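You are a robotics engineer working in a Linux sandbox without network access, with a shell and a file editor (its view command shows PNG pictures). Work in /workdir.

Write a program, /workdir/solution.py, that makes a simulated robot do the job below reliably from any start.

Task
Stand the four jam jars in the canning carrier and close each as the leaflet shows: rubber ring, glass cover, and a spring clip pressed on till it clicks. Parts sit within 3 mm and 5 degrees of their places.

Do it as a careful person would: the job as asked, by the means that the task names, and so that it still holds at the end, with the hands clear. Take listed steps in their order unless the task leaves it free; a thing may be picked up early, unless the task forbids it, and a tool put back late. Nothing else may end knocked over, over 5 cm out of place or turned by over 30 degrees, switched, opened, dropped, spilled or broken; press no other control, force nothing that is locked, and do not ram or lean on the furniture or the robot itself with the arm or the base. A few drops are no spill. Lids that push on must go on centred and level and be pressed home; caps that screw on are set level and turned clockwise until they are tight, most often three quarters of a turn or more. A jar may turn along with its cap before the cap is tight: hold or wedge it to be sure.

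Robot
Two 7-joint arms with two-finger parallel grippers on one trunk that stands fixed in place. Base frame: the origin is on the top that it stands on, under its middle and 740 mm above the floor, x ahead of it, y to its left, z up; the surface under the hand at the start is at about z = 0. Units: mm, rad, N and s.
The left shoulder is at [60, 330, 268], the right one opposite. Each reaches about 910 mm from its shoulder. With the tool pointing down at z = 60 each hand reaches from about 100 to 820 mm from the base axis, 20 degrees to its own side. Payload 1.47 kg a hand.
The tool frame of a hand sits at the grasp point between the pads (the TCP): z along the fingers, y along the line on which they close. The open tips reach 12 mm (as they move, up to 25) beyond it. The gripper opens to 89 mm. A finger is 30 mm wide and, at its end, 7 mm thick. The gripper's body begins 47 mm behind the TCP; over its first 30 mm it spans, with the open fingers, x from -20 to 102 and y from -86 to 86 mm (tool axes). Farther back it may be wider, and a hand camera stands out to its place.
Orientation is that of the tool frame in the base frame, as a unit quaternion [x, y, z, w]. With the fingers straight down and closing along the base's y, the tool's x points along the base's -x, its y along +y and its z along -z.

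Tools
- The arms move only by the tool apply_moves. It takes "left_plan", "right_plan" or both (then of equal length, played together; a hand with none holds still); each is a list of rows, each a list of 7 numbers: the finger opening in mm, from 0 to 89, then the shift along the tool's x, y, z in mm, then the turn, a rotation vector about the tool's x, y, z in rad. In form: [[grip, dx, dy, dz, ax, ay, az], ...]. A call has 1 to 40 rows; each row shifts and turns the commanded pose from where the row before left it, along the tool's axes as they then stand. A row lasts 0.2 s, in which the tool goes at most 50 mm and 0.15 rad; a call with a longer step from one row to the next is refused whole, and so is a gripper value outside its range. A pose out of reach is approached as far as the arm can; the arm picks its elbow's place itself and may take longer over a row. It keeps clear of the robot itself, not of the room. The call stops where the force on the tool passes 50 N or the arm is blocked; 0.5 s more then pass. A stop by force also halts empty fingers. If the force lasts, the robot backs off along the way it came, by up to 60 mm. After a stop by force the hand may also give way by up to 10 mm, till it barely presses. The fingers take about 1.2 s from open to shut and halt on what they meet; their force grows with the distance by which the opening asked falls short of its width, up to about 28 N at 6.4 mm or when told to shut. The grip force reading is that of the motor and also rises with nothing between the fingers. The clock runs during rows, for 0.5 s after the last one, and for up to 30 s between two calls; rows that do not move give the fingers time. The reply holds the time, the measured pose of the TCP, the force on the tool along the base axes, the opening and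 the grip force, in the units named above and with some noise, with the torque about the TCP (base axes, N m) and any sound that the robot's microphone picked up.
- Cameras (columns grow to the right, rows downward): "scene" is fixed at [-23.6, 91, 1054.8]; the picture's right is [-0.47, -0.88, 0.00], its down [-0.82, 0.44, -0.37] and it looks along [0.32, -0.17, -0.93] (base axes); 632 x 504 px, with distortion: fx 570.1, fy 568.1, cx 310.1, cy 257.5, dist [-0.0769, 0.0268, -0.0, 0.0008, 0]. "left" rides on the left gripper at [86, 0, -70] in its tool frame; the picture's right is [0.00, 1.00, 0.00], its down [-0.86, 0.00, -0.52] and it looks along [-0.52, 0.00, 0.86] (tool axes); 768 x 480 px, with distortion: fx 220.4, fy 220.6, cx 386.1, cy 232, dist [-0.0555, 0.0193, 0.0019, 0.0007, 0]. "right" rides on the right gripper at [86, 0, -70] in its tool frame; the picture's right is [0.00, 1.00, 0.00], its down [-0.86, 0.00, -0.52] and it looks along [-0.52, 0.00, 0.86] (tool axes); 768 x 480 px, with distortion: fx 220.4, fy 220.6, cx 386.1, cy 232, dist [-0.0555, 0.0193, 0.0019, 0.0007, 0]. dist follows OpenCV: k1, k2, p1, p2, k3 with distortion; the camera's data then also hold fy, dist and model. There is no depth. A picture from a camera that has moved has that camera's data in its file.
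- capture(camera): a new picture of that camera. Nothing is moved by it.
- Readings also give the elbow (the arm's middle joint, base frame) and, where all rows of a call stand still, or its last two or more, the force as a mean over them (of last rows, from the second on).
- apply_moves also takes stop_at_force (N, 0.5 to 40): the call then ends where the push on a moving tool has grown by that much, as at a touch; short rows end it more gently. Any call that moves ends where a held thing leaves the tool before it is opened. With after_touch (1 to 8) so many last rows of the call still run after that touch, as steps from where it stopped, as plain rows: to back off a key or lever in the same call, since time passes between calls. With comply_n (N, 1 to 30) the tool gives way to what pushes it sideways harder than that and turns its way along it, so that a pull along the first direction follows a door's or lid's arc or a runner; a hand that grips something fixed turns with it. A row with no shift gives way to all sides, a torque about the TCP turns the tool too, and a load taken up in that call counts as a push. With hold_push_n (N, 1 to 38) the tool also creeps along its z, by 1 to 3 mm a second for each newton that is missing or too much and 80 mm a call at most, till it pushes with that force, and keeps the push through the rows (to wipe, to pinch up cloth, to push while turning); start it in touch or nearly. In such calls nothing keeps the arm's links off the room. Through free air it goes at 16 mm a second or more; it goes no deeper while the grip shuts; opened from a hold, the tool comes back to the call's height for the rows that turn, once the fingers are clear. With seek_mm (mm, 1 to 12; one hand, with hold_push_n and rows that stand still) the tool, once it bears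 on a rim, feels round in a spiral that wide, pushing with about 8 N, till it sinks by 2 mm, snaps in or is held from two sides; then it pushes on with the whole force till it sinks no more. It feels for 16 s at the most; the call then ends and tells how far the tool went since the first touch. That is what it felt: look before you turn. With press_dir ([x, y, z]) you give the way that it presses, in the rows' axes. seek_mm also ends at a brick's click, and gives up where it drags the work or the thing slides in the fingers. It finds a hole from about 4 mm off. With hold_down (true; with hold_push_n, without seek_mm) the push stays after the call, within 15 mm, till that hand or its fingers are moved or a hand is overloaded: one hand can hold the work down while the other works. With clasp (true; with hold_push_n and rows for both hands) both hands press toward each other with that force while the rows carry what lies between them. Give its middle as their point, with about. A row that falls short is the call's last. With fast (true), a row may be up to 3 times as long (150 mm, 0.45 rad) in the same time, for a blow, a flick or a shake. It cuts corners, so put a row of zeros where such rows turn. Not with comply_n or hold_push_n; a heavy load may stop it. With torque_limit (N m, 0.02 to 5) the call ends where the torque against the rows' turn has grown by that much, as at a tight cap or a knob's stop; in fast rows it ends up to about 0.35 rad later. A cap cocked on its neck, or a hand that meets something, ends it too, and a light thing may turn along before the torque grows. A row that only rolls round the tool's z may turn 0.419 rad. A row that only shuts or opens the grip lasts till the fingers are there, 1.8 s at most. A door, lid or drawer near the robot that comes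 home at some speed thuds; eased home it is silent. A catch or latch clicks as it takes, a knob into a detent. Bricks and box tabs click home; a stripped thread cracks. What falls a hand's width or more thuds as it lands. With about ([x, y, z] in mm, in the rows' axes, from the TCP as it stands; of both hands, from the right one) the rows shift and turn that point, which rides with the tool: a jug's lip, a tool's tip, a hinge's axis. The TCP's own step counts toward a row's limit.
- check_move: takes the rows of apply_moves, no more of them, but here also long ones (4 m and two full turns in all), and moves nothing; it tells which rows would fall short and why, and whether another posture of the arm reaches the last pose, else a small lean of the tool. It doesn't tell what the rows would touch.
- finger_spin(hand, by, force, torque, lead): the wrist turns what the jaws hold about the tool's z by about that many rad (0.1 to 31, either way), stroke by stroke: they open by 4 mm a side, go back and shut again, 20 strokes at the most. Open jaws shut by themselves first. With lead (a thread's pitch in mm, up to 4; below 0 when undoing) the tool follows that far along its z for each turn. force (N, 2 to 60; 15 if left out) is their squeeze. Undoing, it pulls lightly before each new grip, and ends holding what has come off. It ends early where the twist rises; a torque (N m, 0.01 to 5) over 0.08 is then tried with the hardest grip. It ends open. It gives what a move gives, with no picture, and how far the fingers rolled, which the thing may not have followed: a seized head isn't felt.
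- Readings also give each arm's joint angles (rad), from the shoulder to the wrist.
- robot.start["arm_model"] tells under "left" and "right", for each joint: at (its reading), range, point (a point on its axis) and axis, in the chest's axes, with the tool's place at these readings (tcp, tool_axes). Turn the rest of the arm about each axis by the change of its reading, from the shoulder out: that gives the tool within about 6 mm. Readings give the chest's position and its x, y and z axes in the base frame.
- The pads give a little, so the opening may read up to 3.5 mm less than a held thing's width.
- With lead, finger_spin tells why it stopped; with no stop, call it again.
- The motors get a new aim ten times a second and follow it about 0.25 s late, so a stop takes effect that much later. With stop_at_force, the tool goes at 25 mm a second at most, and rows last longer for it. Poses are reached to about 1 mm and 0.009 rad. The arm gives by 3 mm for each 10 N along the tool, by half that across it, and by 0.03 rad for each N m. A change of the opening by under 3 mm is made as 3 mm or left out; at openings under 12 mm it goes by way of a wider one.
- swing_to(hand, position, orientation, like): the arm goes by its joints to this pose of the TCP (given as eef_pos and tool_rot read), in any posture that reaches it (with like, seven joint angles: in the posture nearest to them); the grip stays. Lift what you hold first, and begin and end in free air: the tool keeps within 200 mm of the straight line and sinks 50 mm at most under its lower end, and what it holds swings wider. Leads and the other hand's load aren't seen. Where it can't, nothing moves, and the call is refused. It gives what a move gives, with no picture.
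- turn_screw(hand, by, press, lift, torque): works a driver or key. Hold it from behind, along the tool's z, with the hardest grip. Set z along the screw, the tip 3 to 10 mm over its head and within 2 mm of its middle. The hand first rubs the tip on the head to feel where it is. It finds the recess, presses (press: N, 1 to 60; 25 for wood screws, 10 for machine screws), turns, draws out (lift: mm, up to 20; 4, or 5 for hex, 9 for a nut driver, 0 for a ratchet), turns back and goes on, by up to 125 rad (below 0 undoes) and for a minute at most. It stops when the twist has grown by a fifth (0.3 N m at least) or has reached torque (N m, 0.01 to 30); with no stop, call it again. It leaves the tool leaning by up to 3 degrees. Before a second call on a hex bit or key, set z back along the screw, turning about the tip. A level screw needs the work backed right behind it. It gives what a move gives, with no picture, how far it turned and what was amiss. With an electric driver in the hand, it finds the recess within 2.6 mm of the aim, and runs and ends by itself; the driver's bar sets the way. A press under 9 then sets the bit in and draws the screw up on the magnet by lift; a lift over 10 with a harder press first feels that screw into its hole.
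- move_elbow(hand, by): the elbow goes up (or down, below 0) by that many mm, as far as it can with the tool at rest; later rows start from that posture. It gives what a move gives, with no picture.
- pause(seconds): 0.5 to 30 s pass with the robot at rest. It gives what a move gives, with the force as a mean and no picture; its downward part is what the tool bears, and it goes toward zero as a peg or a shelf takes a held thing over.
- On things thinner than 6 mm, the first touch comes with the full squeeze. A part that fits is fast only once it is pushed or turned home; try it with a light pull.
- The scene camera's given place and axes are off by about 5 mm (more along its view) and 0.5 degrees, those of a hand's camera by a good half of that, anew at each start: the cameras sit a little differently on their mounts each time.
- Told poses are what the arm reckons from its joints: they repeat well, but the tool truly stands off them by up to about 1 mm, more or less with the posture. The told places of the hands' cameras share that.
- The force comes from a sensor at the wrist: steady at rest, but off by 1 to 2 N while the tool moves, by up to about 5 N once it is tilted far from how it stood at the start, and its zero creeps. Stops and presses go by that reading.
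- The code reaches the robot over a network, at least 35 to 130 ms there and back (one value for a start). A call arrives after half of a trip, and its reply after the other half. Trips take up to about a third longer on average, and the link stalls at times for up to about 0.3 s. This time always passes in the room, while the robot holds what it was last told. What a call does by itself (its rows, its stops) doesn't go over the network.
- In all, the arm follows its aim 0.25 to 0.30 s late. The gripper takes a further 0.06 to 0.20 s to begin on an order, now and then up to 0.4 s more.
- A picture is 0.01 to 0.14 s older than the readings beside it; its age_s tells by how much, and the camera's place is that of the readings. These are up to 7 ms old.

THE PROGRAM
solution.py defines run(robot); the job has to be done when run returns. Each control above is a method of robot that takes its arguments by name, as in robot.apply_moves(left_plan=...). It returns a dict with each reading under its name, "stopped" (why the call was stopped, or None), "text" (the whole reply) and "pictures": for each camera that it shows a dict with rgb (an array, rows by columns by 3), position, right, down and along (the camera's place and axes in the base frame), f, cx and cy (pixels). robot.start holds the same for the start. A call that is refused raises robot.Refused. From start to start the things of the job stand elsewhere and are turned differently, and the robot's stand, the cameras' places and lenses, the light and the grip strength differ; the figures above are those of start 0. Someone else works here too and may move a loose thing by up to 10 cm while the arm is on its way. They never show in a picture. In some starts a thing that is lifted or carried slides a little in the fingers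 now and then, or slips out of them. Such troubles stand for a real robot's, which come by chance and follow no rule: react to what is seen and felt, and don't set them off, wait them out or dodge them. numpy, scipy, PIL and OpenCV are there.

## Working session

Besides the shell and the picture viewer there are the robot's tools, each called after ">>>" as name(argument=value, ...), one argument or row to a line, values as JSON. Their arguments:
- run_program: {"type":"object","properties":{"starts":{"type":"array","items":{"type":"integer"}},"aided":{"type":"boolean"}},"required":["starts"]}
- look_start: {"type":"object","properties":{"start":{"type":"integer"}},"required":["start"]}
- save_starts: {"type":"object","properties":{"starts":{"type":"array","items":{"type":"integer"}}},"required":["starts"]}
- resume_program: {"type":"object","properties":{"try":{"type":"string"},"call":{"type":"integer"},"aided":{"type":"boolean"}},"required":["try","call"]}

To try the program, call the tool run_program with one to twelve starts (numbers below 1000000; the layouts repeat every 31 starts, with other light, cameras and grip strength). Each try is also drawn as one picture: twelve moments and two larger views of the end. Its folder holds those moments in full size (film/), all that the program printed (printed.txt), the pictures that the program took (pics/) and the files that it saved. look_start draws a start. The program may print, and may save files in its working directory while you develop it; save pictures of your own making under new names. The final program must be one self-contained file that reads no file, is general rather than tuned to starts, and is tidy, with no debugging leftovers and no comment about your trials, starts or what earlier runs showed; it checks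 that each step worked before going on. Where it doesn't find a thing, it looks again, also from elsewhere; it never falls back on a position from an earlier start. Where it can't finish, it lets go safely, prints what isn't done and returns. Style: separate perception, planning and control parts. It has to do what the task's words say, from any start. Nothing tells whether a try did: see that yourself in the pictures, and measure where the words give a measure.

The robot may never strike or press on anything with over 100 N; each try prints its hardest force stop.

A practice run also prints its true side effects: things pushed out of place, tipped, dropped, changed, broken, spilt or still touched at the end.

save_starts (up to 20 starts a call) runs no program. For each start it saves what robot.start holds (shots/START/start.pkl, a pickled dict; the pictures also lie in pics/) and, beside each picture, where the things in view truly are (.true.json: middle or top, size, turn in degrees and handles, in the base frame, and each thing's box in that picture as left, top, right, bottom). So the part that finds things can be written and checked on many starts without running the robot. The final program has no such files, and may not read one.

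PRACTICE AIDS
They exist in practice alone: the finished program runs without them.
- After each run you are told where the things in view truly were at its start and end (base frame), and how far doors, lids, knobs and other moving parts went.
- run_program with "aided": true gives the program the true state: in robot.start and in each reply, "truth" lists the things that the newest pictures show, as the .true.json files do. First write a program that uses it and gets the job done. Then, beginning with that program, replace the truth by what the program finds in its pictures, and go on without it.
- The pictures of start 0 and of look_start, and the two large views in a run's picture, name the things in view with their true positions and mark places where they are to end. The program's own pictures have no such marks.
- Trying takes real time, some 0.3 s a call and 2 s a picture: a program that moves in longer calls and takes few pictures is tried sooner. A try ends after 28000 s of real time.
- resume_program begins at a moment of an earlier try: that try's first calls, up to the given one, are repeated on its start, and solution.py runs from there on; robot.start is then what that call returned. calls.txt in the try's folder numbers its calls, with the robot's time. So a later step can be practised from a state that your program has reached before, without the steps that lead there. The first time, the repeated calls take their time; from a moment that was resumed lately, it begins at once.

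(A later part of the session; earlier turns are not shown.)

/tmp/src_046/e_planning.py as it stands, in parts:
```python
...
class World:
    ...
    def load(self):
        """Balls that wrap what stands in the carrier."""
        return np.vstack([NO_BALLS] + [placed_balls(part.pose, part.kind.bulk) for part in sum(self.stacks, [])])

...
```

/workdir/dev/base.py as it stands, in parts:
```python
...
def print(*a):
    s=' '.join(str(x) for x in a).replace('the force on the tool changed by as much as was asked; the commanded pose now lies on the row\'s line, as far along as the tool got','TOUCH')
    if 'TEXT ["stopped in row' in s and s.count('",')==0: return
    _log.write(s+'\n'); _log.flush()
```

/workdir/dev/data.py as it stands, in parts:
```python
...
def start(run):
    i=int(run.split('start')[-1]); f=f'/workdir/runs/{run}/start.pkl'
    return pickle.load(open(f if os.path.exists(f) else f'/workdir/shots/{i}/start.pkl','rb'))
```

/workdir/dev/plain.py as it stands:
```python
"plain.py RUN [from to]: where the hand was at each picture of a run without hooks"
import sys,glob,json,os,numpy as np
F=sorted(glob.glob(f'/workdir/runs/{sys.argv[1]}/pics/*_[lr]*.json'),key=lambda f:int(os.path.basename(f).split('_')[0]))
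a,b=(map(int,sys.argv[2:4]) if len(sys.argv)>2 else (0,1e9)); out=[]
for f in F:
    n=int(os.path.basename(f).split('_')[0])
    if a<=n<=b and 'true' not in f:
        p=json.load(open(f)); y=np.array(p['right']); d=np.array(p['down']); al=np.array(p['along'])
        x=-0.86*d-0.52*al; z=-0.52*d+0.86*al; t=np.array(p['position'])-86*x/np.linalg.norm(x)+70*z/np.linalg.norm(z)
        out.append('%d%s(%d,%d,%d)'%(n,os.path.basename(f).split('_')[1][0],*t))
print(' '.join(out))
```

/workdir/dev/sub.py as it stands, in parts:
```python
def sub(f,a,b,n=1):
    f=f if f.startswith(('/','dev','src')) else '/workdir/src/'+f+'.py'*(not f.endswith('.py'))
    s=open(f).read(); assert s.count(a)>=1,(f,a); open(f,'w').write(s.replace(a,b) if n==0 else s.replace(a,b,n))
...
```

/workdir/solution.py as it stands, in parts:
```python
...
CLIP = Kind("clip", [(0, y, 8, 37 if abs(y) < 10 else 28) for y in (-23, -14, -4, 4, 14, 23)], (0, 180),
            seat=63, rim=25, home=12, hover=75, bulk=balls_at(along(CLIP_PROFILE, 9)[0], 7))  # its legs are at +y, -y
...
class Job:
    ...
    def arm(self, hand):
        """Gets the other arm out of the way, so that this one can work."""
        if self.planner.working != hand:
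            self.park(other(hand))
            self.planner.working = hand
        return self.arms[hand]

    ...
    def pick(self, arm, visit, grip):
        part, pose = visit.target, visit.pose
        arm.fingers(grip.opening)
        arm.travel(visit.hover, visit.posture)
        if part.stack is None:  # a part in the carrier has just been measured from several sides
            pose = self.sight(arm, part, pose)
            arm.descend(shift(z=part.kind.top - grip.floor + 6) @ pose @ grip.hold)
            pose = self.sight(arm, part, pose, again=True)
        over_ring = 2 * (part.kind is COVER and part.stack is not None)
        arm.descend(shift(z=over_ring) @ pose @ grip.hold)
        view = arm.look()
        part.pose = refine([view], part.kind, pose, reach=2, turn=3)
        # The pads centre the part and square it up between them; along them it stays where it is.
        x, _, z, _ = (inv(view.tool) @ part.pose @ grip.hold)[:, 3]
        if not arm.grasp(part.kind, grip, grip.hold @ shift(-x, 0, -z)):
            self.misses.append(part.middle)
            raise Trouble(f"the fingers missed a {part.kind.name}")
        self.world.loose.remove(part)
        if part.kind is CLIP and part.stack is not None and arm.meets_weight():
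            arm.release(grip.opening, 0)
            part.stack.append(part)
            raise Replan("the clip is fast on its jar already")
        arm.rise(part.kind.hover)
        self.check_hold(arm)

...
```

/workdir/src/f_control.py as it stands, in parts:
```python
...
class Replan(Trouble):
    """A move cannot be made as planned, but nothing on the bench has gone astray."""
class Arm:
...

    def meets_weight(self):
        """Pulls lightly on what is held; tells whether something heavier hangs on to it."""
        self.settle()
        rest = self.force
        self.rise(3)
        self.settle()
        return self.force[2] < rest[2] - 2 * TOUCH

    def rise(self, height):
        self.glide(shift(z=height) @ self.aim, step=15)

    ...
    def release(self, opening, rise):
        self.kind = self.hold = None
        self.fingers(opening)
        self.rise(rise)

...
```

View /workdir/view/a.png

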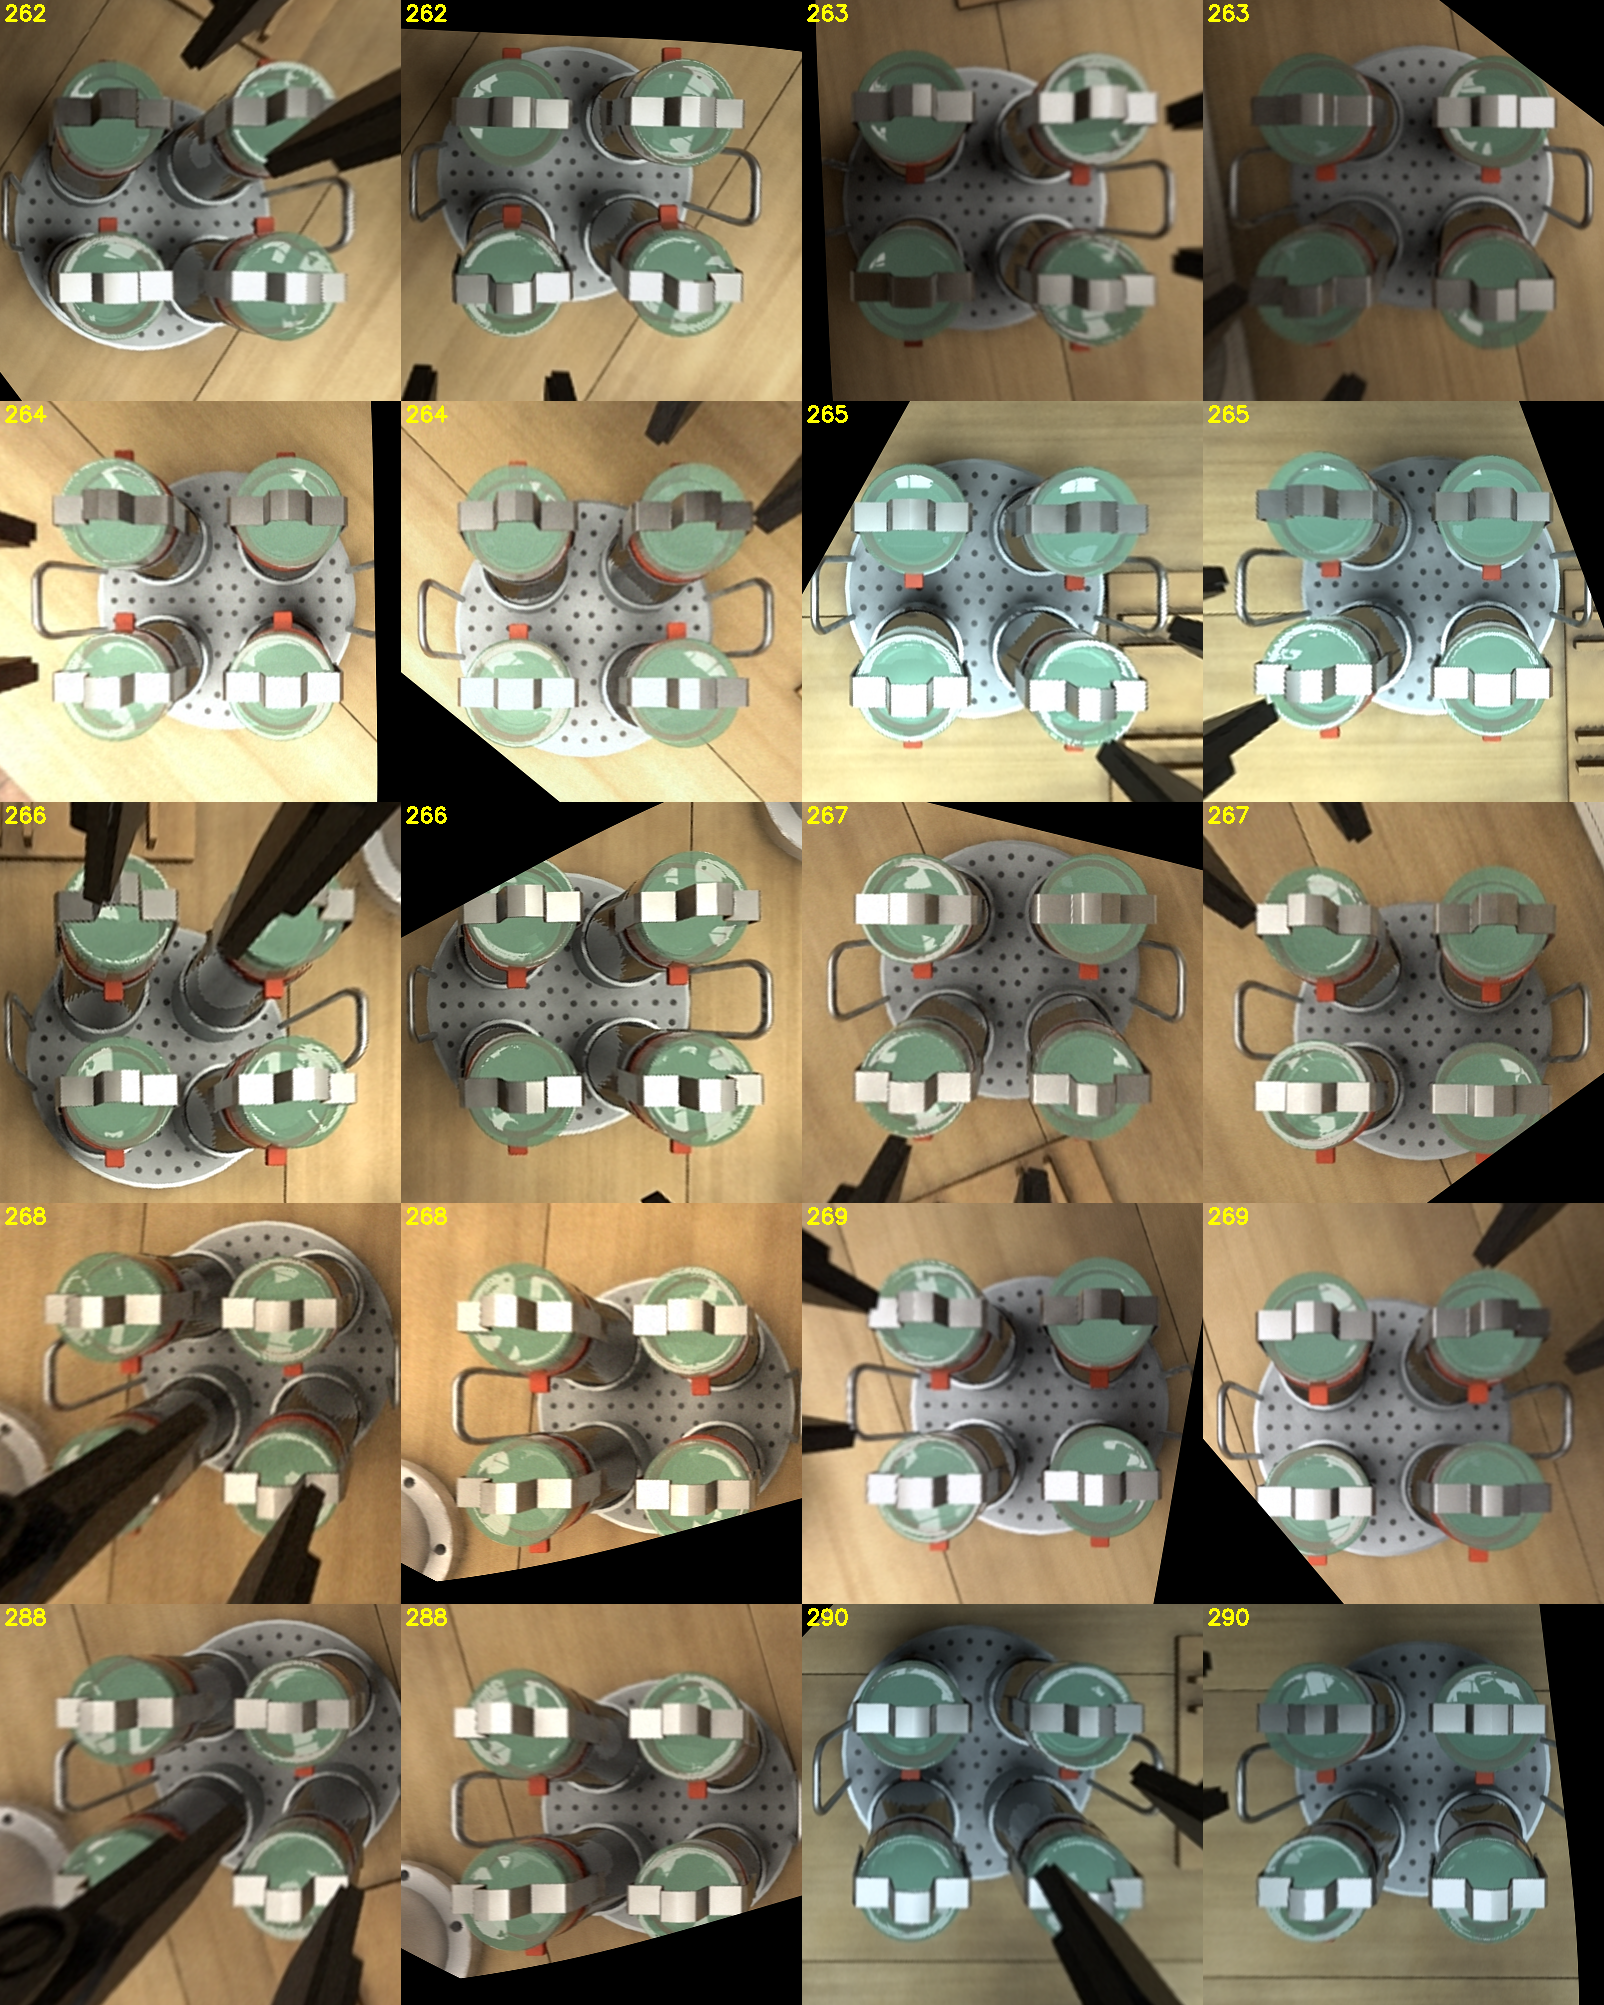

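```bash
cd /workdir; for s in 262 263 264 265 266 267 268 269 288 290; do echo -n "$s in-place clip grips: "; python3 dev/plain.py 047_start$s 0 3000 | tr ' ' '\n' | grep -E ',(11[4-9]|12[01])\)' | tr '\n' ' '; echo; done; python3 - <<'E'
import glob,os,re
calls=[l.split() for l in open('/workdir/runs/047_start262/calls.txt') if l[0].isdigit()]
caps=[i for i,c in enumerate(calls) if c[-1]=='capture']
pics=sorted(n for n in (int(os.path.basename(f).split('_')[0]) for f in glob.glob('/workdir/runs/047_start262/pics/*_[lr]*.png')) if n)
print(len(caps),len(pics))
for p in (696,795,913,1047):
    k=pics.index(p); seg=calls[caps[k]+1:caps[k+1]]
    print(p,len(seg),' '.join(c[-1][:2]+c[1] for c in seg)[:420])
E
```

```text
262 in-place clip grips: 286r(237,-172,115) 340r(309,-124,116) 391r(356,-201,116) 441r(283,-248,114) 487r(218,-138,117) 515r(290,-93,116) 543r(335,-167,118) 572r(261,-211,119) 795l(288,-94,118) 
263 in-place clip grips: 374l(392,36,116) 422l(476,16,119) 469l(409,121,115) 516l(493,105,114) 562l(386,-5,119) 591l(471,-23,119) 
264 in-place clip grips: 406r(541,-162,114) 525r(419,-164,117) 599r(476,-102,116) 644r(515,-255,118) 674r(451,-194,117) 702r(573,-192,117) 843l(510,-131,119) 
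265 in-place clip grips: 267r(366,-203,117) 316r(367,-116,116) 367l(275,-115,117) 416l(268,-200,115) 462l(402,-117,119) 490l(314,-202,119) 521l(400,-203,118) 549l(316,-116,119) 1033r(320,-114,119) 
266 in-place clip grips: 264l(224,-163,114) 433r(308,-164,117) 482r(306,-75,115) 576r(309,-202,117) 605r(221,-118,116) 633r(306,-116,117) 665l(223,-209,119) 
267 in-place clip grips: 271r(453,-193,116) 317r(376,-158,117) 431r(418,-273,114) 478r(391,-119,118) 508r(471,-153,117) 537r(357,-198,118) 566r(435,-232,118) 
268 in-place clip grips: 469r(226,-211,115) 516r(312,-206,114) 605r(233,-290,120) 653r(223,-169,117) 681r(308,-162,117) 747r(229,-257,121) 1011l(223,-170,117) 
269 in-place clip grips: 328r(230,9,114) 375r(311,-11,116) 422r(202,-71,115) 468r(283,-96,115) 516r(243,51,116) 545r(324,24,116) 575r(298,-56,118) 608l(219,-35,118) 
288 in-place clip grips: 379r(250,-273,116) 428r(333,-293,117) 476r(310,-382,114) 523r(228,-347,118) 571r(263,-233,119) 600r(345,-258,117) 630r(321,-341,117) 662l(237,-318,119) 
290 in-place clip grips: 311r(334,-206,115) 357r(337,-290,117) 405r(247,-291,116) 454r(246,-204,115) 501r(373,-289,117) 530r(288,-202,117) 559r(375,-203,118) 588r(287,-290,120) 
214 214
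696 14 ap780.5 ap781.2 ap782.1 ap782.9 ap783.7 ap784.5 ap785.3 ap786.1 ap787.0 ap788.4 ap789.2 ap791.4 sw793.6 ap794.6
795 14 ap909.6 ap910.6 ap911.5 ap912.5 ap913.9 ap914.7 ap915.7 ap916.9 sw923.6 ap924.6 ap926.0 sw928.8 sw932.3 ap933.4
913 34 ap1078.5 ap1079.4 ap1080.2 ap1081.0 ap1081.8 ap1082.6 ap1083.4 ap1084.2 ap1085.0 ap1085.8 ap1086.6 ap1087.4 ap1088.2 ap1089.0 ap1089.8 ap1090.6 ap1091.5 ap1092.2 ap1093.1 ap1093.9 ap1094.7 ap1095.5 ap1096.3 ap1097.1 ap1097.9 ap1098.7 ap1100.3 ap1101.3 ap1102.7 ap1104.5 ap1121.9 sw1123.6 sw1125.3 ap1126.3
1047 30 ap1280.3 ap1281.1 ap1281.9 ap1282.7 ap1283.5 ap1284.3 ap1285.1 ap1285.9 ap1286.8 ap1287.5 ap1288.4 ap1289.2 ap1290.0 ap1290.8 ap1291.6 ap1292.4 ap1293.2 ap1294.0 ap1294.8 ap1295.6 ap1296.4 ap1297.2 ap1298.1 ap1298.9 ap1300.3 ap1301.3 ap1302.7 ap1304.5 sw1309.2 ap1310.2
```

```bash
cd /workdir; python3 dev/plain.py 047_start268 880 1400 | tr ' ' '\n' | grep -v -E ',(329|33[01]|328)\)' | tr '\n' ' '; echo; echo; python3 dev/plain.py 047_start265 800 1200 | tr ' ' '\n' | grep -v -E ',(329|33[012]|328)\)' | tr '\n' ' '; echo; python3 - <<'E'
import glob,os,json
import numpy as np
for s in (262,263,264,265,266,267,268,269,288,290):
    d=f'/workdir/runs/047_start{s}'
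    calls=[l.split() for l in open(d+'/calls.txt') if l[0].isdigit()]
    caps=[i for i,c in enumerate(calls) if c[-1]=='capture']+[len(calls)]
    fs=sorted((int(os.path.basename(f).split('_')[0]),f) for f in glob.glob(d+'/pics/*_[lr]*.json') if not os.path.basename(f).startswith('000'))
    out=[]
    for k,(n,f) in enumerate(fs):
        z=json.load(open(f))['position'][2]-70; m=sum(c[-1]=='apply_moves' for c in calls[caps[k]+1:caps[k+1]])
        if 148<z<160 and m>=10 and n>550: out.append(f'{n}:{m}')
    print(s,'clip placings (picture:calls)',out)
    if s==268:
        k=[n for n,_ in fs].index(1011)
        for j in (k-1,k,k+1,k+2,k+3): print('  ',fs[j][0],' '.join(c[-1][:2]+c[1] for c in calls[caps[j]+1:caps[j+1]])[:330])
E
```

```text
880r(157,194,53) 883r(157,193,128) 887r(223,-169,190) 889r(221,-172,159) 952r(352,-208,190) 955r(310,-136,189) 958r(297,-119,189) 961r(296,-171,189) 964r(344,-190,189) 967r(346,-193,189) 970r(330,-243,189) 973r(372,-274,190) 976r(255,-80,189) 979r(263,-130,189) 982r(314,-140,189) 985r(331,-166,189) 988r(320,-217,189) 991r(364,-243,189) 996r(328,-717,133) 999r(341,-667,133) 1002r(392,-663,133) 1011l(223,-170,117) 1017l(222,-170,196) 1020l(225,-169,192) 1022l(224,-170,155) 1060r(376,-690,90) 1062r(375,-691,44) 1064r(375,-690,25) 1067r(376,-690,90) 1072r(228,1,104) 1081r(230,1,106) 1088l(219,-16,129) 1090l(220,-16,69) 1092l(220,-16,54) 1095l(220,-16,130) 1098l(231,-255,192) 1101l(230,-254,156) 1141r(121,-681,90) 1143r(121,-681,44) 1145r(121,-681,25) 1148r(121,-681,90) 1154r(229,1,103) 1164r(229,0,103) 1171l(219,-16,129) 1173l(220,-15,69) 1175l(220,-15,54) 1178l(220,-15,129) 1182l(317,-248,192) 1184l(317,-248,155) 1227r(530,-261,87) 1229r(529,-261,40) 1231r(529,-261,21) 1234r(530,-261,87) 1237r(416,82,87) 1248r(414,82,85) 1255l(403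,91,91) 1257l(402,91,45) 1259l(403,90,26) 1262l(403,90,92) 1266l(150,178,105) 1275l(150,178,103) 1284r(160,195,128) 1286r(158,193,68) 1288r(157,193,53) 1291r(157,193,129) 1294r(309,-162,191) 1296r(309,-164,153) 1327r(373,-198,174) 1330r(322,-203,175) 1333r(300,-164,174) 1336r(329,-122,174) 

801r(298,111,90) 803r(298,111,43) 805r(297,110,25) 808r(297,110,90) 815r(477,-339,104) 822r(478,-339,104) 826r(463,-330,127) 828r(462,-329,68) 830r(461,-329,53) 833r(462,-329,128) 836r(404,-118,191) 838r(406,-118,154) 875r(74,-198,95) 877r(73,-197,49) 879r(73,-197,31) 882r(74,-197,96) 885r(293,108,96) 893r(285,112,100) 898r(293,110,90) 900r(293,110,44) 902r(293,111,25) 905r(292,110,90) 911r(476,-339,103) 921r(478,-338,102) 925r(463,-330,127) 927r(462,-329,68) 929r(462,-330,53) 932r(461,-329,129) 936r(319,-116,190) 942r(463,-330,128) 951r(462,-329,126) 998r(370,-203,189) 1001r(328,-130,189) 1004r(279,-93,189) 1007r(283,-144,189) 1010r(332,-157,189) 1013r(445,-372,156) 1016r(416,-330,156) 1019r(445,-288,156) 1024r(318,-115,102) 1027r(318,-116,162) 1031r(318,-116,159) 1033r(320,-114,119) 1044r(319,-115,161) 1048r(460,-331,127) 1050r(461,-330,68) 1052r(461,-330,53) 1055r(461,-330,128) 1059r(320,-115,190) 1061r(320,-115,153) 1093r(390,-193,174) 1097r(339,-197,174) 1100r(317,-158,174) 1103r(346,-116,174) 
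262 clip placings (picture:calls) ['625:32', '696:13', '913:32', '1047:29']
263 clip placings (picture:calls) ['710:31', '781:35', '862:36', '965:33']
264 clip placings (picture:calls) ['943:77', '1084:36', '1334:32', '1491:33']
265 clip placings (picture:calls) ['633:32', '741:30', '838:34', '1061:30']
266 clip placings (picture:calls) ['828:34', '940:34', '1039:29']
267 clip placings (picture:calls) ['622:31', '692:32', '804:32', '907:29']
268 clip placings (picture:calls) ['889:17', '1022:32', '1101:34', '1184:38', '1296:29']
   1002 sw1233.4 sw1235.8 ap1236.8 ap1238.6 sw1240.8 sw1241.9 ap1242.9 ap1246.5
   1011 ap1248.2 ap1249.1 ap1249.9 ap1250.9 ap1252.5
   1017 sw1253.7 ap1254.7
   1020 ap1257.4
   1022 ap1258.9 ap1259.7 ap1260.5 ap1261.2 ap1262.0 ap1262.8 ap1263.6 ap1264.3 ap1265.1 ap1265.9 ap1266.7 ap1267.5 ap1268.2 ap1269.0 ap1269.8 ap1270.6 ap1271.3 ap1272.1 ap1272.9 ap1273.8 ap1274.6 ap1275.4 ap1276.2 ap1277.0 ap1277.7 ap1278.9 ap1279.9 ap1281.3 ap1283.0 sw1288.7 sw1290.7 ap1291.7 ap1294.2 sw1296.0 sw1297.8 ap1298.8
269 clip placings (picture:calls) ['661:33', '732:32', '809:33', '887:32']
288 clip placings (picture:calls) ['725:35', '839:33', '942:31', '1040:29']
290 clip placings (picture:calls) ['642:29', '711:32', '784:32', '883:31']
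```

```bash
cd /workdir; cat > /tmp/ed.py <<'E'
exec(open('/workdir/dev/sub.py').read())
sub('g_job','''        if part.kind is CLIP and part.stack is not None and arm.meets_weight():
            arm.release(grip.opening, 0)
            part.stack.append(part)
            raise Replan("the clip is fast on its jar already")
''','')
s=open('/workdir/src/f_control.py').read()
a=s.index('    def meets_weight('); b=s.index('    def rise(')
open('/workdir/src/f_control.py','w').write(s[:a]+s[b:])
E
python3 /tmp/ed.py && ./build.sh && python3 dev/lint.py; diff /tmp/solution_047.py solution.py; grep -n -E "open\(|pickle|truth|imwrite|meets_weight|\.{121,}" solution.py; python3 - <<'E'
import runpy,pickle,types
m=runpy.run_path('/workdir/solution.py')
m['Job'](types.SimpleNamespace(start=pickle.load(open('/workdir/shots/243/start.pkl','rb'))))
print('loads and sets up:',callable(m['run']))
E
```

```text
unused run
1894,1901d1893
<     def meets_weight(self):
<         """Pulls lightly on what is held; tells whether something heavier hangs on to it."""
<         self.settle()
<         rest = self.force
<         self.rise(3)
<         self.settle()
<         return self.force[2] < rest[2] - 2 * TOUCH
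< 
2152,2155d2143
<         if part.kind is CLIP and part.stack is not None and arm.meets_weight():
<             arm.release(grip.opening, 0)
<             part.stack.append(part)
<             raise Replan("the clip is fast on its jar already")
loads and sets up: True
```

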